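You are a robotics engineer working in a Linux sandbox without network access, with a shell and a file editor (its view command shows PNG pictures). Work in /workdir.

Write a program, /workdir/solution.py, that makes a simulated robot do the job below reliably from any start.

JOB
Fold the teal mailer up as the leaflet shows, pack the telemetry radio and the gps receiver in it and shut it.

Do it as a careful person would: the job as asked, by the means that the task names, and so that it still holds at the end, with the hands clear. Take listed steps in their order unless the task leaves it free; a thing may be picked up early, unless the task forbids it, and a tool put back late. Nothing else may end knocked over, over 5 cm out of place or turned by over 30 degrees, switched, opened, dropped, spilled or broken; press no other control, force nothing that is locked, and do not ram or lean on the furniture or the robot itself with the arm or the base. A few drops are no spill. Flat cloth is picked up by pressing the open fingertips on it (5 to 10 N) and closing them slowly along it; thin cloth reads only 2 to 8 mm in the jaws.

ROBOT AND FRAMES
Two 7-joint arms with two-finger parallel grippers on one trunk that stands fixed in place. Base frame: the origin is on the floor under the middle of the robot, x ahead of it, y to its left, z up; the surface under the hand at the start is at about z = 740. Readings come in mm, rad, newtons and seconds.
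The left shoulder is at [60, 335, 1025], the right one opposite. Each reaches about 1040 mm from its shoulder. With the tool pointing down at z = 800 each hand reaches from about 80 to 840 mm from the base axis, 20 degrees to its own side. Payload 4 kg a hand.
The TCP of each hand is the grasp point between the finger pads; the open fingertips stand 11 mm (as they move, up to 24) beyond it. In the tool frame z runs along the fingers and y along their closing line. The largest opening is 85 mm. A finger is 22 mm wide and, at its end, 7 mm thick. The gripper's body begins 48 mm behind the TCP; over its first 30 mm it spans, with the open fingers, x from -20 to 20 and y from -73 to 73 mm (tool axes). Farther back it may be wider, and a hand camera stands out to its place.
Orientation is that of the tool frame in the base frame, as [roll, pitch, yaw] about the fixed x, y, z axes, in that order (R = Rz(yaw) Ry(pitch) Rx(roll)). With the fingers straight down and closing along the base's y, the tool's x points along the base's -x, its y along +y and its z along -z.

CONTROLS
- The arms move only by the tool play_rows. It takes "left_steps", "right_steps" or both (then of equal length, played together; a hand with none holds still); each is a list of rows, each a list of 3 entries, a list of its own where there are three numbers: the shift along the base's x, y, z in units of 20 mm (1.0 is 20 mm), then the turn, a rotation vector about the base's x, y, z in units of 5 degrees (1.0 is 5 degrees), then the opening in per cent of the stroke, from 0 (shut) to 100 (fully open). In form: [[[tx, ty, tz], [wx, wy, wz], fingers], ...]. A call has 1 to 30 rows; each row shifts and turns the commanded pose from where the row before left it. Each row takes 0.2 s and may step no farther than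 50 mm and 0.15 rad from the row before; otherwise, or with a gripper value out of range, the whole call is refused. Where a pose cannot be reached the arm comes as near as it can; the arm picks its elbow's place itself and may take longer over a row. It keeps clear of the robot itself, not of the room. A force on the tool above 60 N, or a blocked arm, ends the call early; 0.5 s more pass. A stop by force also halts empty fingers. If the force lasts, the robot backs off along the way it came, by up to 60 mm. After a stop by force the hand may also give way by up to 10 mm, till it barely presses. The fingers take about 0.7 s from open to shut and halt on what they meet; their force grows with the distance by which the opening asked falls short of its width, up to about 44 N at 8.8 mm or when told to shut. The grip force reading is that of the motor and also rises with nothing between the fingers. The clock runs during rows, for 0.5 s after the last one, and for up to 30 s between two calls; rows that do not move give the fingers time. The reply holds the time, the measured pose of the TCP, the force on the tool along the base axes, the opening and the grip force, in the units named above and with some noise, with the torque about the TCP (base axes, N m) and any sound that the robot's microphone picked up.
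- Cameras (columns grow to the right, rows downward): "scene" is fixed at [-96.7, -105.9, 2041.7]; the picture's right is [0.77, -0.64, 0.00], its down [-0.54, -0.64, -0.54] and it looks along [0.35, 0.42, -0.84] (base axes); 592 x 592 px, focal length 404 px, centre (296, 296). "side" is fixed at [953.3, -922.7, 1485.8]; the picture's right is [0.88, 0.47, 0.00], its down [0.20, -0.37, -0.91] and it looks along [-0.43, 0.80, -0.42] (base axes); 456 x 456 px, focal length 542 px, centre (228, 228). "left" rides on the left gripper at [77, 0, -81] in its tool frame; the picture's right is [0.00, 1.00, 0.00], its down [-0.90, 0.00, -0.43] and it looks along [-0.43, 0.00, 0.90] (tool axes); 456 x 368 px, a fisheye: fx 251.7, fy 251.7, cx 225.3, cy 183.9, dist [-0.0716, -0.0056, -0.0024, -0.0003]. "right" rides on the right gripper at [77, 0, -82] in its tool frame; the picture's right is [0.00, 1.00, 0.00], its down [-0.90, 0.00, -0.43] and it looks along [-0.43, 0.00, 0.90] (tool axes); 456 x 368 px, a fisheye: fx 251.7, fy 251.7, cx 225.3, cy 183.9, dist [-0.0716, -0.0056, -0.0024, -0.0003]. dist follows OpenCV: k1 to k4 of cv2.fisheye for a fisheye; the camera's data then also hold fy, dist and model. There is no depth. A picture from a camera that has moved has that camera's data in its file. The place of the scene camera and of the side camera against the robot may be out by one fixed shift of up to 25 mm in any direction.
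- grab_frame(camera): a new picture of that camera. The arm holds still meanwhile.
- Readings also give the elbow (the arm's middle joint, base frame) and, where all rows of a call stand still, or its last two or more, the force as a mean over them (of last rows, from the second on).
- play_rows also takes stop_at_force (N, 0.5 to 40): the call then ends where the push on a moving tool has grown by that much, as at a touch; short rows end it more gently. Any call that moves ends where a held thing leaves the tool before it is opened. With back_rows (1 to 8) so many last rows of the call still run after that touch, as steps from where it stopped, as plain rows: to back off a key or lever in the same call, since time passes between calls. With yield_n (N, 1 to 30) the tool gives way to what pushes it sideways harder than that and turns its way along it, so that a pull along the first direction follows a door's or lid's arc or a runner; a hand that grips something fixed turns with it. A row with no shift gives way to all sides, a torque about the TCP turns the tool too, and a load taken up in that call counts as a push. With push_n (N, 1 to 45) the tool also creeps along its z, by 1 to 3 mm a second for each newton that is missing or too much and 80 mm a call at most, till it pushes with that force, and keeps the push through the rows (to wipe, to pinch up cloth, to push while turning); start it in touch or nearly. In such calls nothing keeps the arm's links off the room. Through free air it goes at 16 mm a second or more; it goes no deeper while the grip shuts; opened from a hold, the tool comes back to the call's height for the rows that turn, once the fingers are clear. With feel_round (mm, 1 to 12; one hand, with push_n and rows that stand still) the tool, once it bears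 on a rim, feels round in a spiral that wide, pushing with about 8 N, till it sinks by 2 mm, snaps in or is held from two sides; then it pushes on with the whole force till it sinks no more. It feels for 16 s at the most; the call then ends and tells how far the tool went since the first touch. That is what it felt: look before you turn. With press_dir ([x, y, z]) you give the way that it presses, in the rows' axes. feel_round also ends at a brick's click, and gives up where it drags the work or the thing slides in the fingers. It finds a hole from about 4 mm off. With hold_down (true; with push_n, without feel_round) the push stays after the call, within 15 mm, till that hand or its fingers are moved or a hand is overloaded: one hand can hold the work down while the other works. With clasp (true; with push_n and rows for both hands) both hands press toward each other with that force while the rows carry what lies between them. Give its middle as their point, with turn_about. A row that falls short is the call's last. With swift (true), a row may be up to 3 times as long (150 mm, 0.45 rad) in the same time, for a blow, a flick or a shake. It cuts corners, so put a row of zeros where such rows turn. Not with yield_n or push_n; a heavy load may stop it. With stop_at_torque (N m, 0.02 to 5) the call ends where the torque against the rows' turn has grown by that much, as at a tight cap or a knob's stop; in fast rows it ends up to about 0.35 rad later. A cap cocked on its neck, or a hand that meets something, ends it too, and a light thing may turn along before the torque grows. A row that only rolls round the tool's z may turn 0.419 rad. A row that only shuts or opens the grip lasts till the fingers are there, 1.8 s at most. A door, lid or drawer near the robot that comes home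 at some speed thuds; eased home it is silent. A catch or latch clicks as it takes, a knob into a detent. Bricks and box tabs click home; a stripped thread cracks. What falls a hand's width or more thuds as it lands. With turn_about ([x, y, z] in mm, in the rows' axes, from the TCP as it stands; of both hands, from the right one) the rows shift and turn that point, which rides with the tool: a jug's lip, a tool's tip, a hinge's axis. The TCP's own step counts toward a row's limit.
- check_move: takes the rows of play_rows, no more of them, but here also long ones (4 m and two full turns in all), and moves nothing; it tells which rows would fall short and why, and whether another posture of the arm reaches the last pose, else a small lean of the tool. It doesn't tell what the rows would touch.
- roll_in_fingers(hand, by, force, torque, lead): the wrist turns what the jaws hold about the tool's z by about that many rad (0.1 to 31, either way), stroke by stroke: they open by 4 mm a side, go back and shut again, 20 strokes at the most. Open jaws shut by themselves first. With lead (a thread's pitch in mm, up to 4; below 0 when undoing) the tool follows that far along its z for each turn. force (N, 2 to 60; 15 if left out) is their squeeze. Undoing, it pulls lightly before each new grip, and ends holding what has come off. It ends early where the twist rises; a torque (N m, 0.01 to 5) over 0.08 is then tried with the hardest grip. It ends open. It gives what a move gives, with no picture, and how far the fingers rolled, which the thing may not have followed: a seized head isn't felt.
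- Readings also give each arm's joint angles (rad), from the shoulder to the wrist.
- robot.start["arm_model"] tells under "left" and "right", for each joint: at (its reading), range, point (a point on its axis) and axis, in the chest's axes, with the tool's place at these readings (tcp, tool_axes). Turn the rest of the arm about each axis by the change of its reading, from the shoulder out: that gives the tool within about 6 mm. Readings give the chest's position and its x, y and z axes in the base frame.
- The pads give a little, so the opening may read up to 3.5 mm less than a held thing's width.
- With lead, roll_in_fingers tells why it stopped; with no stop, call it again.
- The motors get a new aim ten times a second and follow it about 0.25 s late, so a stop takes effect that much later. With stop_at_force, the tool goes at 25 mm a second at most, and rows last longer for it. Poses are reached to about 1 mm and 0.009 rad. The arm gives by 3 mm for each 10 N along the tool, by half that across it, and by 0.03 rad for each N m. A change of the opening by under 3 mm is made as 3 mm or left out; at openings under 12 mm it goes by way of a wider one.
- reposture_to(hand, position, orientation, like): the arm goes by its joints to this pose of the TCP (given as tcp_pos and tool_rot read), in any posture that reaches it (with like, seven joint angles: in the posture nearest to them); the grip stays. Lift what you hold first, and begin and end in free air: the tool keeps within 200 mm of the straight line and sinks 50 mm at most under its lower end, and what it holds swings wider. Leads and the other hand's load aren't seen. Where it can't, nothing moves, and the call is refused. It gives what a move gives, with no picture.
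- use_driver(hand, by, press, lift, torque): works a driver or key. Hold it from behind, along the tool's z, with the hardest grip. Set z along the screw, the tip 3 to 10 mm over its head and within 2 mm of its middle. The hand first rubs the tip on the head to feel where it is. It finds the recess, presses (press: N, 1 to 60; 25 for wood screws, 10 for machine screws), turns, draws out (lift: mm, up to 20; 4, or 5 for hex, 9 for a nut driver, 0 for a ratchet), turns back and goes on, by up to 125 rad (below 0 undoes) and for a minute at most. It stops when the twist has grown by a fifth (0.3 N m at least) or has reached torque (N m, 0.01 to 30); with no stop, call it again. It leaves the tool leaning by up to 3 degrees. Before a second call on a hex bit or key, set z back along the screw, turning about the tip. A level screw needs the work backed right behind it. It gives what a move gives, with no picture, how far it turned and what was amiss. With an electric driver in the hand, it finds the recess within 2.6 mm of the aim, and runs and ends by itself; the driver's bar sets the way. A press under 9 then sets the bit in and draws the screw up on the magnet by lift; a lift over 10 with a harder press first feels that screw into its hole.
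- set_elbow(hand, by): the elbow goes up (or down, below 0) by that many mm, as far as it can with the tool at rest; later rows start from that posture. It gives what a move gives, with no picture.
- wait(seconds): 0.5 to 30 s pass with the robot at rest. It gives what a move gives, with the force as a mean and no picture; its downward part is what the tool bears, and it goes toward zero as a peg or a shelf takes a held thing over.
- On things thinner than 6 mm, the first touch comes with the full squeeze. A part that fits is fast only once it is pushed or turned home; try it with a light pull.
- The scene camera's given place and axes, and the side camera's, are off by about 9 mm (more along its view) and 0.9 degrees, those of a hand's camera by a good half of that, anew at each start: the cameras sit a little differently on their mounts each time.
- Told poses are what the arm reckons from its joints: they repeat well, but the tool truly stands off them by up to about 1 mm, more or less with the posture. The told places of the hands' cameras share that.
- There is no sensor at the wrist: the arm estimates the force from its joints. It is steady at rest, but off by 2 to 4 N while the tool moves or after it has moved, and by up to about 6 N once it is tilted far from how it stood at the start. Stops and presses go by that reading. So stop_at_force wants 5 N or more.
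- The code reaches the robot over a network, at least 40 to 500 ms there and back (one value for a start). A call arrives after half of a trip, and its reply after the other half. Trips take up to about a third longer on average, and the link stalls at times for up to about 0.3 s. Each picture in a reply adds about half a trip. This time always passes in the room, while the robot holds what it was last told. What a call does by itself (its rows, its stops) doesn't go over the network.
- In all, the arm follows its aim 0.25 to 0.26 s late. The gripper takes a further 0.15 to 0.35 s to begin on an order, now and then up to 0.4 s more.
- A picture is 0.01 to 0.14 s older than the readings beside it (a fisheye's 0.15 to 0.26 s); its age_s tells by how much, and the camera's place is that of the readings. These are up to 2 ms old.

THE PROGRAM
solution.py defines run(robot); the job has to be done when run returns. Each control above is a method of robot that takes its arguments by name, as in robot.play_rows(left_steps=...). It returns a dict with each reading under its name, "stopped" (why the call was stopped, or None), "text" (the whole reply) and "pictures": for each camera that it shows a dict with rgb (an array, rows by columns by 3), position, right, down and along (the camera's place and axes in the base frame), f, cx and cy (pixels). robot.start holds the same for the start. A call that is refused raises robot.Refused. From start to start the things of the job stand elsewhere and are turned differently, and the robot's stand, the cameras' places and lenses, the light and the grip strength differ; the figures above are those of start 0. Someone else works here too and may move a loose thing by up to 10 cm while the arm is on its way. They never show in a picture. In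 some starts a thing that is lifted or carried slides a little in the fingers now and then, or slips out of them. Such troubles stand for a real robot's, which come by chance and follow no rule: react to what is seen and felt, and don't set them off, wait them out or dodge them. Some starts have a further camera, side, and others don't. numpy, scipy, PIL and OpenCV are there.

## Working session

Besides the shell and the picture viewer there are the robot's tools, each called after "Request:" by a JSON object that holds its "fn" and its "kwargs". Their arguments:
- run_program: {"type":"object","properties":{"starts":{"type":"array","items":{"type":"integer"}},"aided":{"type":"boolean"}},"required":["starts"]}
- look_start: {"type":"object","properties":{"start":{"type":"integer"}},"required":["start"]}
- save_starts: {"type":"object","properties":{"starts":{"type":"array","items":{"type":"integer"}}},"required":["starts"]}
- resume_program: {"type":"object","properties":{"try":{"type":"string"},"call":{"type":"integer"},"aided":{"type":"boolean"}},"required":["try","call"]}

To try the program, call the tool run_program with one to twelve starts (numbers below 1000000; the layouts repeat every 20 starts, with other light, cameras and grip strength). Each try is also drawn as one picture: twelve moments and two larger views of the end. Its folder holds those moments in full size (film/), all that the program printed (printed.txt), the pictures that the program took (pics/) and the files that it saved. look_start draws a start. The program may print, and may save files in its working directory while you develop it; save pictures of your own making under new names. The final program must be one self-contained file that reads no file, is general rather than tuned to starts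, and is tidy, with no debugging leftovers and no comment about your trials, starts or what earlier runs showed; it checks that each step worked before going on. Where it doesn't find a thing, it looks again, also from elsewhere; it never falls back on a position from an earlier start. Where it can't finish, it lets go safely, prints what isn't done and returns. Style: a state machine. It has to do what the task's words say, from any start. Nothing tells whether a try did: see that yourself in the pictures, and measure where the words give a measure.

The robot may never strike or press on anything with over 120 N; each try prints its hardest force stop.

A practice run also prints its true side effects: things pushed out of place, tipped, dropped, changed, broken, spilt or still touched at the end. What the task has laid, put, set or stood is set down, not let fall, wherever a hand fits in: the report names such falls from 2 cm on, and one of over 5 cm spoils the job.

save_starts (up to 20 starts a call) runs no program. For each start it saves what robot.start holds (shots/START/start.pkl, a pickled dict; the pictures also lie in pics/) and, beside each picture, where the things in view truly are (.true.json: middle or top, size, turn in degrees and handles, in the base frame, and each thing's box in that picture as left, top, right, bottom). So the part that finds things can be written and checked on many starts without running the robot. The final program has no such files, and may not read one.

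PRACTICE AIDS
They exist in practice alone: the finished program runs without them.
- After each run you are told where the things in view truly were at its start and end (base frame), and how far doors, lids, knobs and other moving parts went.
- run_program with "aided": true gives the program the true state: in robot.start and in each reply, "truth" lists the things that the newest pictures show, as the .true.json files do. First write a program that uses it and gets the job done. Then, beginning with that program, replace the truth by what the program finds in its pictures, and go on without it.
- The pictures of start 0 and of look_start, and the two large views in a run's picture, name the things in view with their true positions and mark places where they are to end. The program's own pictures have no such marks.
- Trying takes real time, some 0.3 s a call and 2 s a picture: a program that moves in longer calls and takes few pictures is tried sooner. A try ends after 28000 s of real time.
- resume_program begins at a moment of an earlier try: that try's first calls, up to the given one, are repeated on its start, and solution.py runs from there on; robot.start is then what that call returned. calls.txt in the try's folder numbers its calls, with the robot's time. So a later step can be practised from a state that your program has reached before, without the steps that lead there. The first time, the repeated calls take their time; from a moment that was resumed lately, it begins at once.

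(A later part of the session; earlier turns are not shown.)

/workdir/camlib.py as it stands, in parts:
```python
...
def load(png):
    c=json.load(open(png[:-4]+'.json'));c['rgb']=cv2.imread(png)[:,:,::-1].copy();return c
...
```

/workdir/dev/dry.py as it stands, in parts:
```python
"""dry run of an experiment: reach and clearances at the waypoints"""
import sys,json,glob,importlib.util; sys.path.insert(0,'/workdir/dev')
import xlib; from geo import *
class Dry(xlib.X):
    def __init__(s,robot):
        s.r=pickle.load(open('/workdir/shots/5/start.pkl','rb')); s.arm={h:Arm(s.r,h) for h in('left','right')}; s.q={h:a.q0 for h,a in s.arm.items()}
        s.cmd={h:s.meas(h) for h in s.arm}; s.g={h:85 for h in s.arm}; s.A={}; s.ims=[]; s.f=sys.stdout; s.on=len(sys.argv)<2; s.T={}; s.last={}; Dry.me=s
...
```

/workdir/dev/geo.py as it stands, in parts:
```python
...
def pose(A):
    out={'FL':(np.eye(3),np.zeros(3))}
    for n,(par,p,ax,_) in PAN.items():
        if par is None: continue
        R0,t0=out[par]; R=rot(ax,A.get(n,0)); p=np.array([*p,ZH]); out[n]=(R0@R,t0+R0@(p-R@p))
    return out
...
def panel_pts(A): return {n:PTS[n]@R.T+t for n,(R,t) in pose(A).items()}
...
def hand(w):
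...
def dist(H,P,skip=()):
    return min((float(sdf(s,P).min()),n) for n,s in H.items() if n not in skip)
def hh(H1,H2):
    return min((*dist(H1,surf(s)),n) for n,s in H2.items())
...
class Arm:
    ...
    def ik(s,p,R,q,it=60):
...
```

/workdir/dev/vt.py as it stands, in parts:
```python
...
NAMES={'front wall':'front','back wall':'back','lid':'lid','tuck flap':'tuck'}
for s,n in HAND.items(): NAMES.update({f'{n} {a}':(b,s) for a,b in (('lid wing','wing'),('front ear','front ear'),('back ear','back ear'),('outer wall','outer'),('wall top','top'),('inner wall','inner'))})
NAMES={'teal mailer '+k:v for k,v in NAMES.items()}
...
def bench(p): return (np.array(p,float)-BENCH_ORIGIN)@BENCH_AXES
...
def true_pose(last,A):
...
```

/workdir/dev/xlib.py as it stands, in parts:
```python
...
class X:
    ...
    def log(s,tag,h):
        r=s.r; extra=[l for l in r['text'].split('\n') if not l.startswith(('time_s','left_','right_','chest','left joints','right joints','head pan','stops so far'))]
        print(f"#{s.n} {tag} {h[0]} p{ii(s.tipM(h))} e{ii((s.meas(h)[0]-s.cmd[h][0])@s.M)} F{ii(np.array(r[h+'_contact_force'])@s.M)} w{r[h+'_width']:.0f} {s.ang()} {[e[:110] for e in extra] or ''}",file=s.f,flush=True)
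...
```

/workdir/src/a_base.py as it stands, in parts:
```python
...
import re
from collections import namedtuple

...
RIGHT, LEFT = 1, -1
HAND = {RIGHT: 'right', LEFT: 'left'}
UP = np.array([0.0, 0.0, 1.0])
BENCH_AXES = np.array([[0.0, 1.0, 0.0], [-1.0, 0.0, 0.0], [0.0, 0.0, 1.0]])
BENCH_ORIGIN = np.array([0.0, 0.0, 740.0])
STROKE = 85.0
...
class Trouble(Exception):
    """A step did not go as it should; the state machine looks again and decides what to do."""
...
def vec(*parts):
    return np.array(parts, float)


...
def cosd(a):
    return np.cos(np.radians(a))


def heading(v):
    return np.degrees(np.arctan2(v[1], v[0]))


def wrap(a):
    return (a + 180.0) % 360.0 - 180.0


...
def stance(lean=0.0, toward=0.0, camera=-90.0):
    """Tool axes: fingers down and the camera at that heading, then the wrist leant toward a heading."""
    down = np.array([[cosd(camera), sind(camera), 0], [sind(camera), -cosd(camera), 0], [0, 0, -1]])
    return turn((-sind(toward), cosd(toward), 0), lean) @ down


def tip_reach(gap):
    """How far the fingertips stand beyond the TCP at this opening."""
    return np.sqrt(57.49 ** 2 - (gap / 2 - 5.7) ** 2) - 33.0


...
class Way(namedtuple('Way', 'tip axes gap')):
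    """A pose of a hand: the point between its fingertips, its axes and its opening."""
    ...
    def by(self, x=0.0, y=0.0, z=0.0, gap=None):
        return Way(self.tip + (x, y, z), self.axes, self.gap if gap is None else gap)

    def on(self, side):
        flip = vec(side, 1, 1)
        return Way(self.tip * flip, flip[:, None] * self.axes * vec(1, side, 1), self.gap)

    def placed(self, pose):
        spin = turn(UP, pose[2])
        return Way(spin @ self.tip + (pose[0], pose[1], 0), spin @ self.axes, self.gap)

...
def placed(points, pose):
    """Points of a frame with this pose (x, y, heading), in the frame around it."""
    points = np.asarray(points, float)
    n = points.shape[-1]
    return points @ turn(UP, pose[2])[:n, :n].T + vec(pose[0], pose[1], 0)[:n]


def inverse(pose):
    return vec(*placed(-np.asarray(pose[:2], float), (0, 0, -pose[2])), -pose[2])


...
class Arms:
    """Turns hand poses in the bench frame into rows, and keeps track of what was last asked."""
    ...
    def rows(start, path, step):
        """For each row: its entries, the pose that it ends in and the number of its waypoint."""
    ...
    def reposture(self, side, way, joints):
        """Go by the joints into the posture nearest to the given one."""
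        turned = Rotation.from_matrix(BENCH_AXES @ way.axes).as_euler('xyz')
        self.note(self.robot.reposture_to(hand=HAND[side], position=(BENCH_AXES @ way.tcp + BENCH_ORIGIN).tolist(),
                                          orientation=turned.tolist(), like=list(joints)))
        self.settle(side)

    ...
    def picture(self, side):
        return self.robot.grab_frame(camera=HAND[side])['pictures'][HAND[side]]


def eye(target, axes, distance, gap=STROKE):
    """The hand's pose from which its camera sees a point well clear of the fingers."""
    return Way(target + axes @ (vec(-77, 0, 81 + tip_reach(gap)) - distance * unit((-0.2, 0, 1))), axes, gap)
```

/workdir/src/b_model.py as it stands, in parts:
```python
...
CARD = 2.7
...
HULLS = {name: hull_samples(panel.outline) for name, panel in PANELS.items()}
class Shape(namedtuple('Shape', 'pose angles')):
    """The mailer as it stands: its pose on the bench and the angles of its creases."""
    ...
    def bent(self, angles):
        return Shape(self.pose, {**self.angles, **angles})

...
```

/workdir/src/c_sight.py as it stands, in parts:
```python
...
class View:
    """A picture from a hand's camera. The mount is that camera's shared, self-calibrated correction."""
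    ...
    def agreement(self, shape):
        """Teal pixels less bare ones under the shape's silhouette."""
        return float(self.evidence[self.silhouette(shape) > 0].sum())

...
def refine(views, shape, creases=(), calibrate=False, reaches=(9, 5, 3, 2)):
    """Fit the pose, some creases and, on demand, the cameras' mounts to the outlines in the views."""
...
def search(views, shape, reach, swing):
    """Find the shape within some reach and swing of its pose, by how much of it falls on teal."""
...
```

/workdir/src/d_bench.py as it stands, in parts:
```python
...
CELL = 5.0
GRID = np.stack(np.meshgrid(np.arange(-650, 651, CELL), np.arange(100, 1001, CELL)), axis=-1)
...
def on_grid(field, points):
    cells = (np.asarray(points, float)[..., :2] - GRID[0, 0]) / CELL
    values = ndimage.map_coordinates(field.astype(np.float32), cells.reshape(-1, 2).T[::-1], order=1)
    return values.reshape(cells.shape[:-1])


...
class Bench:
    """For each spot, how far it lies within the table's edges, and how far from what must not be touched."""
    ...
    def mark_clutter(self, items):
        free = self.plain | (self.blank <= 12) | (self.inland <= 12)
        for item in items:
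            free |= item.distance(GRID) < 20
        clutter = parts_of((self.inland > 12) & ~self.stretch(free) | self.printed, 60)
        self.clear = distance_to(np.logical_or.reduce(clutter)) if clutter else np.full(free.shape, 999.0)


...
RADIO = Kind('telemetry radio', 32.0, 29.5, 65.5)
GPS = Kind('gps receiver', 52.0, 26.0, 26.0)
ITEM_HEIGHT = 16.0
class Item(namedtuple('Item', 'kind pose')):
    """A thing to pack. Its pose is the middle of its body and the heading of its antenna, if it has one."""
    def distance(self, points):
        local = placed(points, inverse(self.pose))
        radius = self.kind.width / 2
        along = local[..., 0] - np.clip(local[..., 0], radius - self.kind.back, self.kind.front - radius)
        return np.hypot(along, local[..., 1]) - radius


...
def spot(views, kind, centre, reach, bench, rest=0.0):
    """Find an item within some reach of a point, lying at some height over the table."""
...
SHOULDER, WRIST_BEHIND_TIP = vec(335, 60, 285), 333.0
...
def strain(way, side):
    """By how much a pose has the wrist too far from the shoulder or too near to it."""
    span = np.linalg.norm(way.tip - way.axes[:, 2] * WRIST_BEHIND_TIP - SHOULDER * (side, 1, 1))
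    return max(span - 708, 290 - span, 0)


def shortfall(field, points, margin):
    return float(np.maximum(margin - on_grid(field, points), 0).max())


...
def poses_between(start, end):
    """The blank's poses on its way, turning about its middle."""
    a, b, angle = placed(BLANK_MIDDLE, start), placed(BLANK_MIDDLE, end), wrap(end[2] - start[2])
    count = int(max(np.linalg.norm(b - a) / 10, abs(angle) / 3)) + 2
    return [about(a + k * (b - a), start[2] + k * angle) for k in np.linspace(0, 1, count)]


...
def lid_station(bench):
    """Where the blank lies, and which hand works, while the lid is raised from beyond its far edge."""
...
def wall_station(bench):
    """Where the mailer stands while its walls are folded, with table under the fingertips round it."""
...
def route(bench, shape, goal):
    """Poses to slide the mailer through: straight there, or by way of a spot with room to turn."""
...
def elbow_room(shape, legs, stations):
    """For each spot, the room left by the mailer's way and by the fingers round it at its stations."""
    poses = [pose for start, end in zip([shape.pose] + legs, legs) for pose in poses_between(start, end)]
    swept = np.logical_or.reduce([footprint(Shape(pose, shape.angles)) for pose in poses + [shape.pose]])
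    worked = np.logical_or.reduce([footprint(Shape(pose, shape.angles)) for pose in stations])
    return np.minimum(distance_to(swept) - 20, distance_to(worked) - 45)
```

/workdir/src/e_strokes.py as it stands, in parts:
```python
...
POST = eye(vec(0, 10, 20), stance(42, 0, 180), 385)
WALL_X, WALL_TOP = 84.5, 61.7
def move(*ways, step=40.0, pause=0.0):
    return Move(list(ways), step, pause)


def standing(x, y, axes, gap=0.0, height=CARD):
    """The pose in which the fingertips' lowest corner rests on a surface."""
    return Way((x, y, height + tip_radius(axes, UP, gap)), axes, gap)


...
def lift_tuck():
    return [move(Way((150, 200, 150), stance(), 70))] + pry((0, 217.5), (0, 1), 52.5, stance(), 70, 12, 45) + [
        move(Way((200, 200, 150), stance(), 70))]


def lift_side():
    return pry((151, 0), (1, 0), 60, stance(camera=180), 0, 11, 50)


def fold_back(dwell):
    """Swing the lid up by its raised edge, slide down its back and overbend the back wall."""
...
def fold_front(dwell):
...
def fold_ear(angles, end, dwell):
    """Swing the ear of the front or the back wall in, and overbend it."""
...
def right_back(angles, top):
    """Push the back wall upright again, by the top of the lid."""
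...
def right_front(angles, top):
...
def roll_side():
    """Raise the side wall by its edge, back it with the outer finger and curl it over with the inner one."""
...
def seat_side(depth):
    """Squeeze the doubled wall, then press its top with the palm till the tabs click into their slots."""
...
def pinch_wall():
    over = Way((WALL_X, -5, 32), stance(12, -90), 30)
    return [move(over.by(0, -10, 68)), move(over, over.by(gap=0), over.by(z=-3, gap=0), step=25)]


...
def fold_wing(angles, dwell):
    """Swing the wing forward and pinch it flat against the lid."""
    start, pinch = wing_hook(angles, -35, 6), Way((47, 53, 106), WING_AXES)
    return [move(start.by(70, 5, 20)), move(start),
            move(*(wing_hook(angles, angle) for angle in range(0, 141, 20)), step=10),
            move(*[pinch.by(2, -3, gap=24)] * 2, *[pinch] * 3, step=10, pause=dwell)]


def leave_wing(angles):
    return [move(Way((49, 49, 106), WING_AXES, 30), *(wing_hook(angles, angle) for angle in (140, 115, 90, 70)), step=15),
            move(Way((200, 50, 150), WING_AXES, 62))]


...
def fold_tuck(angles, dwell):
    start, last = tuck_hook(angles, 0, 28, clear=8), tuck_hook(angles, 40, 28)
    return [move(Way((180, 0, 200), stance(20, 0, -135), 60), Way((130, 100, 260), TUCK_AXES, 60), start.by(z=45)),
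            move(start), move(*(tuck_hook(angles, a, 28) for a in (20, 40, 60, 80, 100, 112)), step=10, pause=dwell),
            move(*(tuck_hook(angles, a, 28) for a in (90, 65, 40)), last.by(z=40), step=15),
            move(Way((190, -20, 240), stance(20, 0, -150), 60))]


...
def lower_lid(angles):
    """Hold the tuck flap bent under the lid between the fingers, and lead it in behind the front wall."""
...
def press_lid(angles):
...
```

```bash
cd /workdir && cat > src/f_job.py <<'E'
from e_strokes import *
# ---------------------------------------------------------------- taking hold of the items

HOME = Way((300, 460, 300), stance(camera=-125), STROKE)
HOME_JOINTS = (-0.65, 0.4, -1.05, 1.55, 0.35, 1.4, 2.1)
OVERVIEWS = Way((430, 400, 310), stance(camera=-125), STROKE), Way((170, 370, 310), stance(), STROKE)
INSPECTIONS = (eye(vec(40, 580, 0), stance(15, -90), 350), eye(vec(0, 490, 0), stance(25, -45, -135), 290),
               eye(vec(0, 510, 0), stance(22, 0, 180), 330))
PACKING_LEAN = {RADIO: 12.0, GPS: 19.0}
GRIP_AHEAD = {RADIO: 9.0, GPS: 0.0}


def grip_on(item, camera, lean, rest=0.0):
    """The hand shut on an item, with its camera at a heading and its wrist leant that way."""
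    x, y = placed((GRIP_AHEAD[item.kind], 0), item.pose)
    return standing(x, y, stance(lean, camera, camera), item.kind.width, rest + 3.5)


def opened(way, gap):
    """The same pose of the wrist with another opening."""
    return Way(way.tcp + way.axes[:, 2] * tip_reach(gap), way.axes, gap)


def inward(way, side):
    """How far the camera is turned inward from the way to the shoulder, near which the wrist's roll ends."""
    to_shoulder = heading(SHOULDER * (side, 1, 1) - way.tip)
    return (side * (to_shoulder - heading(way.axes[:, 0])) + 90) % 360 - 90


def hand_balls(way):
    """Centres and radii of balls that roughly fill a hand."""
    balls = [(0, 0, -110, 44), (0, 0, -180, 50), (81, 0, -90, 28)]
    for sign in (1, -1):
        balls += [(0, sign * (way.gap / 2 + 2), 10, 10), (0, sign * (way.gap / 2 + 15), -28, 18), (0, sign * 48, -68, 21)]
    balls = np.array(balls)
    return way.tcp + balls[:, :3] @ way.axes.T, balls[:, 3]


# ---------------------------------------------------------------- the job

class Job:
    """A state machine. After each action the hands look, and what they see decides the next state."""

    def __init__(self, robot):
        self.arms = Arms(robot)
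        self.mounts = {side: np.zeros(6) for side in HAND}
        self.bench = self.shape = self.views = None
        self.lid_side = self.lid_pose = self.wall_pose = None
        self.items, self.packed, self.seated = {}, set(), set()
        self.legs, self.packing_side = [], None
        self.tries = Counter()

    # ------------------------------------------------------------ moving

    def go(self, paths):
        self.arms.play({side: list(path) + list(path[-1:]) for side, path in paths.items()}, free=True)

    def perform(self, side, moves, afresh=True):
        for number, (ways, step, pause) in enumerate(moves):
            self.arms.play({side: [way.on(side).placed(self.shape.pose) for way in ways]}, step, afresh and number == 0)
            if pause:
                self.arms.wait(pause)

    def press(self, ways, newtons):
        """Bear down from poses that just touch, and go on bearing down."""
        self.arms.play({side: [way.by(z=22)] for side, way in ways.items()}, free=True)
        if not self.arms.play({side: [way.by(z=4)] for side, way in ways.items()}, touch=14):
            raise Trouble('something lies under the fingertips')
        idle = {side: self.arms.force(side)[2] for side in ways}
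        depth = dict.fromkeys(ways, 0.45 * newtons)
        for _ in range(3):
            self.arms.play({side: [way.by(z=-depth[side])] * 3 for side, way in ways.items()}, step=4)
            missing = {side: newtons - self.arms.force(side)[2] + idle[side] for side in ways}
            if max(map(abs, missing.values())) < 4:
                break
            depth = {side: min(depth[side] + 0.5 * missing[side], 0.8 * newtons + 2) for side in ways}

    def hold(self, side, way, newtons, come=()):
        self.perform(side, [move(*come, way.by(z=60))])
        self.press({side: way.on(side).placed(self.shape.pose)}, newtons)

    def withdraw(self, *sides):
        """Let go, and draw back along the fingers."""
        paths = {}
        for side in sides:
            aim, now = self.arms.aim[side], self.arms.measured(side)
            eased = aim.by(z=max(now.tip[2] - aim.tip[2], 0) + 3)
            if now.gap > aim.gap + 4:
                eased = opened(eased, min(now.gap + 16, STROKE))
            paths[side] = [eased] * 3 + [eased.by(z=12), eased.by(*(12 * UP - 70 * aim.axes[:, 2]))]
        self.arms.play(paths, step=25, free=True)

    def post(self, side):
        angle = np.clip(self.shape.pose[2], -12, 12) * (abs(self.shape.pose[2]) < 45)
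        return POST.on(side).placed((*placed((0, 15), self.shape.pose), angle))

    def rest(self, *sides):
        self.go({side: [self.post(side)] for side in sides})

    # ------------------------------------------------------------ looking

    def view(self, side):
        return View(self.arms.picture(side), side, self.mounts[side])

    def survey(self):
        """Look over the bench with both hands; the blank's known outline calibrates their cameras."""
        for side in HAND:
            here = self.arms.aim[side]
            try:
                self.go({side: [Way(HOME.on(side).tip, here.axes, STROKE)]})
            except Trouble:
                self.arms.settle(side)
        for side in HAND:
            self.arms.reposture(side, HOME.on(side), HOME_JOINTS)
        views = []
        for way in OVERVIEWS:
            self.go({side: [way.on(side)] for side in HAND})
            views += [self.view(side) for side in HAND]
        self.go({side: [HOME.on(side)] for side in HAND})
        if self.shape is None or self.flat():
            for side in HAND:
                for way in INSPECTIONS:
                    self.go({side: [way.on(side)]})
                    views.append(self.view(side))
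                self.go({side: [HOME.on(side)]})
            fit = search(views[2:], Shape(vec(0, 500, 0), {}), 340, 180)
            fit = refine(views, fit.shape, calibrate=True, reaches=(12, 9, 5, 3, 2, 2))
            if fit.edges < 600 or fit.share < 0.8:
                raise Trouble('the flat mailer is not seen clearly')
            self.shape, self.bench = fit.shape, Bench(views, fit.shape)
            self.find_items(views)
            self.bench.mark_clutter(self.items.values())
            self.lid_side, self.lid_pose = lid_station(self.bench)
            self.wall_pose, self.legs = wall_station(self.bench), []
        else:
            self.shape = search(views, self.shape, 200, 60).shape
            self.find_items(views)

    def find_items(self, views):
        for kind in (RADIO, GPS):
            item = None if kind in self.packed else spot(views, kind, (0, 550), 600, self.bench)
            if item:
                self.items[kind] = item
            else:
                self.items.pop(kind, None)

    def look(self, expected=None, sides=HAND):
        """Measure the mailer's pose, and the creases that have just been worked."""
        self.rest(*sides)
        self.views = [self.view(side) for side in sides]
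        self.shape = measure(self.views, self.shape.bent(expected or {}), list(expected or {}))

    def flat(self):
        return self.shape.angle('back') < 10

    # ------------------------------------------------------------ sliding the mailer

    def off(self, pose):
        """How far the mailer is from a pose, in units of what is tolerated."""
        miss = self.shape.pose - pose
        return max(abs(miss[0]) / 16, abs(miss[1]) / 10, abs(wrap(miss[2])) / 3.5)

    def slide(self):
        """One stroke toward the next pose on the way: two hands drag the card, or one leads a finished wall."""
        start, end = self.shape.pose, self.legs[0]
        pivot = vec(0, 10 * self.flat())
        shift, angle = placed(pivot, end) - placed(pivot, start), wrap(end[2] - start[2])
        if self.flat() and abs(angle) > 50:
            end = poses_between(start, end)
            end = end[int(len(end) * 50 / abs(angle)) - 1]
            shift, angle = placed(pivot, end) - placed(pivot, start), wrap(end[2] - start[2])
        gain = 1.0 if self.seated else 1.12
        count = int(max(np.linalg.norm(shift) / 12, abs(angle) / 6)) + 3
        shares = gain * np.linspace(0, 1, count + 1)
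        if self.seated:
            side = min(self.seated)
            self.perform(side, pinch_wall())
            way = self.arms.aim[side].placed(inverse(start))
            self.arms.play({side: [way.placed(start + k * vec(*shift, angle)) for k in shares]})
            self.withdraw(side)
        else:
            radius, across = (105, -angle / 2) if self.flat() else (125, start[2])
            paths = {}
            for side in HAND:
                spots = [placed((side * radius, 0), (*(placed(pivot, start) + k * shift), across + k * angle)) for k in shares]
                axes = stance(camera=-90 - 20 * side)
                paths[side] = [standing(x, y, axes) for x, y in spots]
            self.go({side: [path[0].by(side * 40, 0, 110)] for side, path in paths.items()})
            self.press({side: path[0] for side, path in paths.items()}, 14)
            self.arms.play({side: [way.by(z=self.arms.aim[side].tip[2] - CARD) for way in path]
                            for side, path in paths.items()})
            self.withdraw(*HAND)
        self.shape = Shape(vec(*(placed(pivot, start) + shift - placed(pivot, (0, 0, end[2]))), end[2]), self.shape.angles)
        self.look()

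    # ------------------------------------------------------------ folding

    def dwell(self, seconds):
        return min(seconds * self.tries[self.state], 20)

    def hold_floor(self, side, newtons, y):
        axes = stance(28)
        self.hold(side, standing(55, y, axes), newtons, come=[Way((130, -10, 140), axes)])

    def bend_tuck(self):
        side = self.lid_side
        self.hold(-side, standing(0, 135, stance(25, -90), STROKE), 32)
        self.perform(side, lift_tuck())
        self.withdraw(-side)
        self.look({'tuck': 19})

    def raise_lid(self):
        side, axes = self.lid_side, stance(45, 0, 180)
        self.hold(-side, standing(141, -23, axes, 43), 25, come=[Way((200, -25, 90), axes, 43)])
        self.perform(side, fold_back(self.dwell(6)))
        self.withdraw(-side)
        self.look({'back': 84, 'lid': 3, 'tuck': 19})

    def raise_front(self):
        self.hold_floor(RIGHT, 32, 8)
        self.perform(LEFT, fold_front(self.dwell(6)))
        self.withdraw(RIGHT)
        self.look({'front': 82})

    def bend_inner(self, side):
        axes = stance(46)
        self.hold(-side, standing(-100, 0, axes), 32, come=[Way((60, -10, 150), axes), Way((-60, -5, 100), axes)])
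        self.perform(side, lift_side())
        self.withdraw(-side)
        self.look({('inner', side): 19})

    def steady(self, side):
        """Keep the mailer in place with this hand while the other works on the other side."""
        if side in self.seated:
            self.perform(side, pinch_wall())
        else:
            self.hold_floor(side, 25, -8)

    def fold_ears(self, side):
        self.steady(-side)
        for end in ('back', 'front'):
            self.perform(side, fold_ear(self.shape.angles, end, self.dwell(4)))
        self.withdraw(-side)
        sag = 0 if self.seated else 12
        self.look({('back ear', side): 92, ('front ear', side): 96,
                   'back': self.shape.angle('back') - sag, 'front': self.shape.angle('front') - sag})

    def right_walls(self, side):
        self.steady(-side)
        top = 92 + 4 * self.tries[self.state]
        if self.shape.angle('back') < 81:
            self.perform(side, right_back(self.shape.angles, top))
        if self.shape.angle('front') < 81:
            self.perform(side, right_front(self.shape.angles, top))
        self.withdraw(-side)
        self.look({'back': 83, 'front': 83, 'lid': 3})

    def roll_wall(self, side):
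        self.steady(-side)
        self.arms.heard = ''
        self.perform(side, roll_side() + seat_side(27))
        self.withdraw(-side)
        if self.arms.heard.count('click') >= 2:
            self.seated.add(side)
        self.shape = self.shape.bent({('top', side): 90, ('inner', side): 90, ('front ear', side): 90,
                                      ('back ear', side): 90})
        self.look({('outer', side): 90, 'back': 89, 'front': 89, 'lid': 3})

    # ------------------------------------------------------------ carrying

    def awkwardness(self, way, side, kind):
        """Zero for a pose that the arm takes easily, with the open hand clear of everything else."""
        centres, radii = hand_balls(opened(way, kind.width + 24))
        points = np.concatenate([hull[1] for hull in self.shape.points(HULLS)])
        points = points[points[:, 2] > 6]
        gaps = [on_grid(self.bench.clear, centres) + 0.4 * centres[:, 2] - radii - 10]
        if len(points):
            gaps.append(np.linalg.norm(centres[:, None] - points, axis=-1).min(axis=1) - radii - 5)
        gaps += [np.hypot(np.maximum(item.distance(centres[:, :2]), 0), np.maximum(centres[:, 2] - ITEM_HEIGHT, 0))
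                 - radii for item in self.items.values() if item.kind is not kind]
        return (max(0, -np.min(gaps)) + max(strain(way, side), strain(way.by(z=60), side))
                + max(0, abs(inward(way, side) - 97) - 92))

    def best_grip(self, item, side, leans):
        cameras = item.pose[2] + vec(0, 180) if item.kind is RADIO else np.arange(-180, 180, 15)

        def cost(choice):
            way = grip_on(item, *choice)
            return self.awkwardness(way, side, item.kind) + 0.01 * abs(inward(way, side) - 40) + 0.01 * abs(choice[1])

        return min(((camera, lean) for camera in cameras for lean in leans), key=cost)

    def side_of(self, item):
        return RIGHT if item.pose[0] > self.shape.pose[0] else LEFT

    def pick(self, kind, side, leans):
        """Hover until the item lies where it is thought to, then grip it. Returns the camera's heading and the lean."""
        for _ in range(5):
            item = self.items[kind]
            camera, lean = self.best_grip(item, side, leans)
            grip = grip_on(item, camera, lean)
            ready = opened(grip, kind.width + 24)
            if self.arms.aim[side].tip[2] > 120:
                self.go({side: [opened(ready, STROKE).by(z=130)]})
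            self.go({side: [opened(ready, STROKE).by(z=55)]})
            seen = spot([self.view(side)], kind, item.pose, 140, self.bench)
            if seen is None:
                del self.items[kind]
                raise Trouble(f'the {kind.name} is not where it was')
            self.items[kind] = seen
            if np.linalg.norm(seen.pose[:2] - item.pose[:2]) < 12 and abs(wrap(seen.pose[2] - item.pose[2])) < 15:
                break
        else:
            raise Trouble(f'the {kind.name} does not lie still')
        camera += wrap(seen.pose[2] - item.pose[2])
        grip = grip_on(seen, camera, lean)
        ready = opened(grip, kind.width + 24)
        self.arms.play({side: [ready.by(z=22)]})
        if not self.arms.play({side: [ready]}, touch=12):
            raise Trouble(f'a finger comes down on something at the {kind.name}')
        self.arms.play({side: [opened(grip, kind.width - 10)] * 3})
        if abs(self.arms.width(side) - kind.width + 1) > 5:
            raise Trouble(f'the {kind.name} is not between the fingers')
        return camera, lean

    def carry(self, kind, side, path):
        """Take what is held through poses of its grip, set it down at the last and let go."""
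        path = [opened(way, kind.width - 10) for way in path]
        held = self.arms.play({side: path[:-1] + [path[-1].by(z=10)]}, step=25, carrying=True)
        if not held or self.arms.width(side) < kind.width - 6:
            del self.items[kind]
            raise Trouble(f'the {kind.name} has slipped out of the fingers')
        self.arms.play({side: [path[-1].by(z=-0.5)]}, touch=9)
        free = opened(self.arms.aim[side], kind.width + 7)
        self.arms.play({side: [free] * 3})
        self.arms.play({side: [free.by(z=25), free.by(z=100)]}, step=25, free=True)

    def room(self):
        stations = [self.lid_pose] * self.flat() + [self.wall_pose]
        legs = self.legs + [self.wall_pose] if self.flat() else self.legs
        return elbow_room(self.shape, legs, stations)

    @staticmethod
    def room_round(item, room):
        return float(np.min(room[item.distance(GRID) < CELL], initial=99))

    def park(self, kind):
        """Set an item down out of the way, where and how it can be taken for packing."""
        side = self.side_of(self.items[kind])
        camera, lean = self.pick(kind, side, (0, 12, 24, -12))
        item, room = self.items[kind], self.room()
        spare = np.minimum.reduce([room - 30, self.bench.inland - 38, self.bench.clear - 75]
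                                  + [other.distance(GRID) - 90 for other in self.items.values() if other is not item])
        span = np.linalg.norm(GRID - SHOULDER[:2] * (side, 1), axis=-1)
        costs = (6 * np.maximum(20 - spare, 0) + 3 * np.maximum(np.abs(span - 500) - 150, 0)
                 + 0.3 * np.linalg.norm(GRID - item.pose[:2], axis=-1))[::3, ::3]
        options = []
        for index in np.argsort(costs, axis=None)[:40]:
            place = GRID[::3, ::3].reshape(-1, 2)[index]
            blocked = shortfall(self.bench.clear, np.linspace(item.pose[:2], place, 20)[3:], 55)
            for angle in (20, 50, 80):
                toward = heading(SHOULDER[:2] * (side, 1) - place) - side * angle
                moved = Item(kind, vec(*place, wrap(item.pose[2] + toward - camera)))
                faults = (blocked + max(0, 5 - self.room_round(moved, room)) + max(0, 8 - self.room_round(moved, self.bench.inland))
                          + sum(self.awkwardness(grip_on(moved, toward, a), side, kind) for a in (lean, PACKING_LEAN[kind])))
                options.append((costs.flat[index] + 6 * faults + 0.05 * abs(wrap(toward - camera)), toward, moved))
        _, toward, moved = min(options, key=lambda option: option[0])
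        start, end = grip_on(item, camera, lean), grip_on(moved, toward, lean)
        self.carry(kind, side, [start.by(z=19), end.by(z=19), end])
        self.items[kind] = moved._replace(pose=moved.pose * (1, 1, kind is RADIO))
        self.look()

    def pack(self, kind):
        side = self.side_of(self.items[kind])
        camera, lean = self.pick(kind, side, (PACKING_LEAN[kind],))
        item = self.items[kind]
        if kind is RADIO:
            self.packing_side = side
            berth = standing(25.5, 3 + 3 * cosd(camera - item.pose[2]), stance(lean, -124, -124), kind.width, CARD + 3.5)
            berth = berth.on(side)
        else:
            berth = standing(26, 14, stance(lean, -125, -125), kind.width, CARD + 3.5).on(-self.packing_side)
        beside = Way((side * 230, -10, berth.tip[2] + 16), berth.axes, kind.width)
        path = [beside, beside.by(-side * 70, 0, 0), beside.by(-side * 70, 0, 54), berth.by(z=70), berth]
        self.carry(kind, side, [grip_on(item, camera, lean).by(z=19)] + [way.placed(self.shape.pose) for way in path])
        self.look()
        views = [view for view in self.views if view.side * berth.tip[0] < 0]
        seen = spot(views, kind, self.shape.pose, 90, self.bench, CARD)
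        if seen is None:
            del self.items[kind]
            raise Trouble(f'the {kind.name} is not seen in the mailer')
        self.items[kind] = seen
        self.packed.add(kind)

    # ------------------------------------------------------------ shutting

    def hold_inside(self, side):
        way = standing(38, -29, stance(5)) if side != self.packing_side else standing(-34, -30, stance(18))
        self.hold(side, way, 30, come=[way.by(60, 0, 140), way.by(z=100)])

    def hold_corner(self, side):
        way = standing(89.5, -32, stance(42, -85), height=WALL_TOP)
        self.hold(side, way, 26, come=[way.by(70, -30, 100)])

    def fold_first_wing(self):
        side = self.packing_side
        self.hold_inside(-side)
        self.perform(side, fold_wing(self.shape.angles, self.dwell(4)) + leave_wing(self.shape.angles))
        self.withdraw(-side)
        self.look({('wing', side): 102})

    def fold_wing_and_tuck(self):
        """The hand that folds the second wing keeps its pinch, so that the lid stands while the tuck flap is bent."""
        side, angles = -self.packing_side, self.shape.angles
        self.hold_inside(-side)
        self.perform(side, fold_wing(angles, self.dwell(2)))
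        self.arms.play({side: [self.arms.aim[side].by(z=-4)]})
        self.withdraw(-side)
        self.perform(-side, fold_tuck(angles, self.dwell(2)))
        self.hold_corner(-side)
        self.perform(side, leave_wing(angles), afresh=False)
        self.withdraw(-side)
        self.look({('wing', side): 102, 'tuck': 57, 'lid': 3})

    def shut_lid(self):
        side = LEFT
        self.hold_corner(-side)
        self.perform(side, lower_lid(self.shape.angles))
        self.withdraw(-side)
        self.rest(-side)
        self.perform(side, press_lid(self.shape.angles), afresh=False)
        self.shape = self.shape.bent({'tuck': 90, ('wing', LEFT): 92, ('wing', RIGHT): 92})
        self.look({'lid': 90})

    # ------------------------------------------------------------ the states

    def next_step(self):
        """The first step of the leaflet that is not seen to be done."""
        angle = self.shape.angle
        steps = [(('bend_tuck',), angle('tuck') > 11 or not self.flat()), (('raise_lid',), angle('back') > 60),
                 (('raise_front',), angle('front') > 60)]
        steps += [(('bend_inner', side), angle(('inner', side)) > 11) for side in (RIGHT, LEFT)]
        for side in (LEFT, RIGHT):
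            steps += [(('fold_ears', side), min(angle((end + ' ear', side)) for end in ('front', 'back')) > 60),
                      (('right_walls', side), self.seated or min(angle('front'), angle('back')) > 79),
                      (('roll_wall', side), side in self.seated)]
        steps += [(('pack', kind), kind in self.packed) for kind in (RADIO, GPS)]
        if len(self.packed) == 2:
            steps += [(('fold_first_wing',), angle(('wing', self.packing_side)) > 85),
                      (('fold_wing_and_tuck',), angle(('wing', -self.packing_side)) > 85 and angle('tuck') > 40),
                      (('shut_lid',), angle('lid') > 86)]
        return next((step for step, done in steps if not done), None)

    def decide(self):
        if self.bench is None or len(self.items) < 2:
            return 'survey',
        step = self.next_step()
        if step is None:
            return None
        station = self.lid_pose if self.flat() else self.wall_pose
        while self.legs and self.off(self.legs[0]) < (1 if len(self.legs) == 1 else 2):
            self.legs.pop(0)
        if not self.legs and self.off(station) > (1.2 if self.flat() else 2):
            self.legs = route(self.bench, self.shape, station)
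        room = self.room()
        for kind, item in self.items.items():
            if kind not in self.packed and self.tries['park', kind] < 3:
                side = self.side_of(item)
                grip = grip_on(item, *self.best_grip(item, side, (PACKING_LEAN[kind],)))
                if self.room_round(item, room) < 0 or step == ('pack', kind) and self.awkwardness(grip, side, kind) > 0:
                    return 'park', kind
        return ('slide',) if self.legs else step

    def recover(self):
        for side in HAND:
            try:
                self.withdraw(side)
                self.go({side: [self.arms.aim[side].by(z=max(0, 250 - self.arms.aim[side].tip[2]))]})
            except Trouble:
                self.arms.settle(side)

    def run(self):
        self.state = 'survey',
        while self.state:
            self.tries[self.state] += 1
            if self.tries[self.state] > (24 if self.state == ('slide',) else 4):
                print('Not done:', self.state)
                return
            try:
                getattr(self, self.state[0])(*self.state[1:])
                self.state = self.decide()
            except Trouble as trouble:
                print(f'{self.state[0]}: {trouble}')
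                self.recover()
                self.state = 'survey',


def run(robot):
    Job(robot).run()
E
sed -i 's/from collections import namedtuple/from collections import Counter, namedtuple/' src/a_base.py
cat >> src/c_sight.py <<'E'


def scan(views, shape, name):
    """The angle of one crease that agrees best with the views; where they cannot tell, the expected one."""
    def merit(angle):
        return sum(view.agreement(shape.bent({name: angle})) for view in views) - 0.5 * abs(angle - shape.angle(name))

    rough = max(np.append(np.arange(0, 121, 8.0), shape.angle(name)), key=merit)
    return shape.bent({name: max(rough + np.arange(-6, 7, 2.0), key=merit)})


def measure(views, shape, doubtful):
    """The mailer's shape, from about where it should be and with some creases in doubt."""
    for reach in (0, 140):
        fit = search(views, shape, reach, 40) if reach else refine(views, shape, reaches=(14, 9, 5))
        seen = fit.shape
        for name in doubtful:
            seen = scan(views, seen, name)
        fit = refine(views, seen, [name for name, angle in seen.angles.items() if angle > 2], reaches=(6, 4, 3, 2))
        if fit.edges > 60 and fit.share > 0.7:
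            return fit.shape
    raise Trouble('the mailer is not seen where and as it should be')
E
cat > dev/dry2.py <<'E'
"""dry run: reach and clearance of free moves. usage: dry2.py start [x y heading of wall station]"""
import sys; sys.path.insert(0,'/workdir/dev')
from vt import *
import f_job; from f_job import *
import geo
G={'front':'F','back':'B','lid':'LID','tuck':'T'}
for s,S in((1,'R'),(-1,'L')): G.update({(a,s):S+b for a,b in(('front ear','FE'),('back ear','BE'),('outer','O'),('top','T'),('inner','I'),('wing','W'))})
ST=pickle.load(open('/workdir/shots/5/start.pkl','rb'))
class DA(Arms):
    def __init__(s):
        s.state=ST; s.heard=''; s.arm={k:geo.Arm(ST,HAND[k]) for k in HAND}; s.q={k:np.array(HOME_JOINTS) for k in HAND}; s.aim={k:HOME.on(k) for k in HAND}; s.log=[]; s.rows_n=0; s.calls=0
    def measured(s,k): return s.aim[k]
    def settle(s,k): pass
    def wait(s,t): s.rows_n+=5*t; s.calls+=1
    def width(s,k): return s.aim[k].gap+9
    def force(s,k): return vec(0,0,0)
    def play(s,paths,step=40.,free=False,carrying=False,touch=None):
        pl={k:s.rows(s.aim[k],p,step) for k,p in paths.items()}; s.heard+='click'; n=max(map(len,pl.values())); s.rows_n+=n; s.calls+=1
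        for i in range(n):
            for k,p in pl.items():
                w=s.aim[k]=p[min(i,len(p)-1)][1]; a=s.arm[k]; s.q[k],e=a.ik(BENCH_AXES@w.tcp+BENCH_ORIGIN,BENCH_AXES@w.axes,s.q[k]); m=np.minimum(s.q[k]-a.rng[:,0],a.rng[:,1]-s.q[k])
                s.log.append((k,dict(s.aim),step,e,m,s.calls))
        return True
class DJ(Job):
    def __init__(s,st):
        s.arms=DA(); a=s.arms; Arms.__init__,old=(lambda *a:None),Arms.__init__; Job.__init__(s,None); s.arms=a; s.st=st
    def survey(s):
        V,M,d=survey(s.st); s.shape=refine(V,Shape(true_pose(d['truth'],{}),{}),calibrate=True).shape; s.bench=Bench(V,s.shape); s.find_items(V); s.bench.mark_clutter(s.items.values())
        s.lid_side,s.lid_pose=lid_station(s.bench); s.wall_pose=wall_station(s.bench)
        if len(sys.argv)>2: s.wall_pose=vec(*map(float,sys.argv[2:5]))
        print('start',s.shape.pose,'lid',s.lid_side,s.lid_pose,'wall',s.wall_pose,[i.pose for i in s.items.values()])
    def view(s,k): return None
    def look(s,e=None,sides=HAND): s.rest(*sides); s.views=[]; s.shape=s.shape.bent(e or {})
    def press(s,ways,N): s.arms.play({k:[w.by(z=22),w.by(z=1)] for k,w in ways.items()},step=39)
    def decide(s):
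        r=Job.decide(s); s.report(); s.before=s.shape; return r
    def report(s):
        out={}; b=getattr(s,'before',s.shape); sts=[(sh,np.vstack([p[p[:,2]>4] for p in geo.panel_pts({G[k]:v for k,v in sh.angles.items()}).values()]+[[[0,0,-500]]])) for sh in(b,s.shape)]
        def note(key,v,t):
            if key not in out or v<out[key][0]: out[key]=(v,t)
        for k,aim,step,e,m,c in s.arms.log:
            w=aim[k].placed(inverse(b.pose)); t='%s(%d,%d,%d)'%(HAND[k][0],*w.tip)
            if e>1e-3: note((k,'UNREACH j%d'%(m.argmin()+1)),-e*300,t)
            elif m.min()<.08: note((k,'j%d'%(m.argmin()+1)),m.min(),t)
            if FAST: continue
            H=geo.place(*w); o=aim[-k].placed(inverse(b.pose))
            if np.linalg.norm(o.tip-w.tip)<330:
                d=geo.hh(H,geo.place(*o))
                if d[0]<12: note((k,'HAND'),d[0],t+d[1]+'/'+d[2])
            if step>=25:
                d=max(geo.dist(geo.place(*aim[k].placed(inverse(sh.pose))),P) for sh,P in sts)
                if d[0]<5.5: note((k,'card '+d[1][:-1]),d[0]-1.35,t)
        if out or s.state[0] in('park',): print(' ',s.state[0],*[getattr(a,'name',a) for a in s.state[1:]],*['| %s %.1f %s'%(k[1],*v) for k,v in out.items()],*([s.items[s.state[1]].pose] if s.state[0]=='park' else []))
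        s.arms.log=[]
import os; FAST=os.environ.get('FAST')
f_job.spot0=spot
def fake(views,kind,*a): return spot(views,kind,*a) if len(views)>2 else J.items[kind]
f_job.spot=fake
J=DJ(int(sys.argv[1])); J.run(); print('slides',J.tries['slide',],'time',J.arms.rows_n*.2+J.arms.calls*.8,'calls',J.arms.calls)
E
time python3 dev/dry2.py 5
```

```text
start [-51.1 502.1   2.2] lid 1 [ 40. 380.   0.] wall [  0. 495.   0.] [array([-278.8,  666.9,  153. ]), array([282., 496.,   0.])]
  slide | card out -3.5 r(86,129,113)
  bend_inner 1 | card wris 2.8 l(100,0,67) | card out -7.1 l(-49,9,139) | card kn -1.2 l(-66,11,150) | card back -0.7 l(-84,13,162)
  bend_inner -1 | card wris 2.8 r(-100,0,67) | card out -7.1 r(49,9,139) | card kn -1.2 r(66,11,150) | card back -0.7 r(84,13,162)
  roll_wall -1 | card pad -4.0 l(-84,0,22) | card pal -13.5 l(-84,25,3)
  fold_ears 1 | card pad -4.7 l(-84,-4,28) | card out 3.2 l(-115,-10,154)
  roll_wall 1 | card pad -4.7 l(-84,-4,28) | card pad -4.7 r(83,0,22) | card pal -12.0 r(84,25,3) | card out -4.4 r(113,6,138) | card out 3.2 l(-115,-10,154)
  pack telemetry radio | card out -7.7 l(-39,0,129) | card kn -7.2 l(-69,4,149) | card pad -4.9 l(-85,6,159)
  pack gps receiver | card out -7.8 r(39,12,128) | card kn -7.2 r(54,13,138) | card in -6.8 r(70,14,147) | card pad -4.8 r(85,15,157)
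  fold_first_wing | card out -6.5 r(90,-13,141) | card kn -4.3 r(101,-9,151)
  fold_wing_and_tuck | card in 3.8 l(33,-30,5) | card pad -4.9 r(46,52,101) | j4 0.0 l(-159,-61,169) | card pad 1.5 l(-89,-31,70)
  shut_lid | j4 0.0 r(159,-61,169) | card pad 1.5 r(89,-31,70) | HAND 1.9 r(100,-80,151)back+/cam
slides 2 time 535.0 calls 210
real	0m30.440s
user	0m30.468s
sys	0m0.088s
```

```bash
cd /workdir; ls; ls src dev; wc -l src/*.py dev/*.py; cat ll; cat solution.py | head -50
```

```text
camlib.py
dev
dryf
ll
pics
runs
shots
solution.py
src
start0
summ.py
v
dev:
__pycache__
dry.py
dry2.py
geo.py
st.py
vt.py
xlib.py

src:
__pycache__
a_base.py
b_model.py
c_sight.py
d_bench.py
e_strokes.py
f_job.py
   217 src/a_base.py
    92 src/b_model.py
   163 src/c_sight.py
   223 src/d_bench.py
   249 src/e_strokes.py
   499 src/f_job.py
    36 dev/dry.py
    59 dev/dry2.py
   118 dev/geo.py
   183 dev/st.py
    26 dev/vt.py
    98 dev/xlib.py
  1963 total
#!/bin/bash
cut -c1-${2:-200} $(ls -d /workdir/runs/* | tail -${1:-1} | head -1)/log.txt
import sys,pickle; sys.path.insert(0,'/workdir/src')
from a_base import *
np.set_printoptions(precision=2,suppress=True,linewidth=200)
def run(robot):
    A=Arms(robot); out=[]; T={}; f=open('log.txt','w')
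    def snap(s,tag):
        r=robot.grab_frame(camera=HAND[s]); t=r.get('truth') or []
        t=t.get('things',[]) if isinstance(t,dict) else t
        T.update({x['name']:x for x in t}); print(tag,s,A.joints(s),A.state['time_s'],file=f,flush=True)
        out.append(dict(tag=tag,side=s,pic=r['pictures'][HAND[s]],state={k:v for k,v in A.state.items() if k not in('pictures','truth')},truth=t))
    def go(p):
        try: A.play({s:w+w[-1:] for s,w in p.items()},free=True)
        except Trouble as e: print('trouble',len(out))
    HOME=Way((300,460,300),stance(camera=-125),85); J=(-0.5,0.55,-1.1,1.6,0.5,1.4,2.0)
    go({s:[Way(HOME.on(s).tip,A.aim[s].axes,85)] for s in HAND})
    for s in HAND:
        A.reposture(s,HOME.on(s),J); print('home',s,A.joints(s),A.state['time_s'],A.state['stopped'],A.measured(s).tip,file=f)
    for x,y,cam in ((430,400,-125),(170,370,-90)):
        go({s:[Way((x,y,310),stance(camera=cam),85).on(s)] for s in HAND})
        for s in HAND: snap(s,'map')
    go({LEFT:[HOME.on(LEFT)]})
    for s in HAND:
        for c,R,d in (((40,580,0),stance(15,-90),350),((0,490,0),stance(25,-45,-135),290),((0,510,0),stance(22,0,180),330)):
            go({s:[eye(vec(*c),R,d).on(s)]}); snap(s,'cal')
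        go({s:[HOME.on(s)]}); print('home',s,A.joints(s),file=f)
    pickle.dump(dict(views=out,truth=T),open('survey.pkl','wb'))
```

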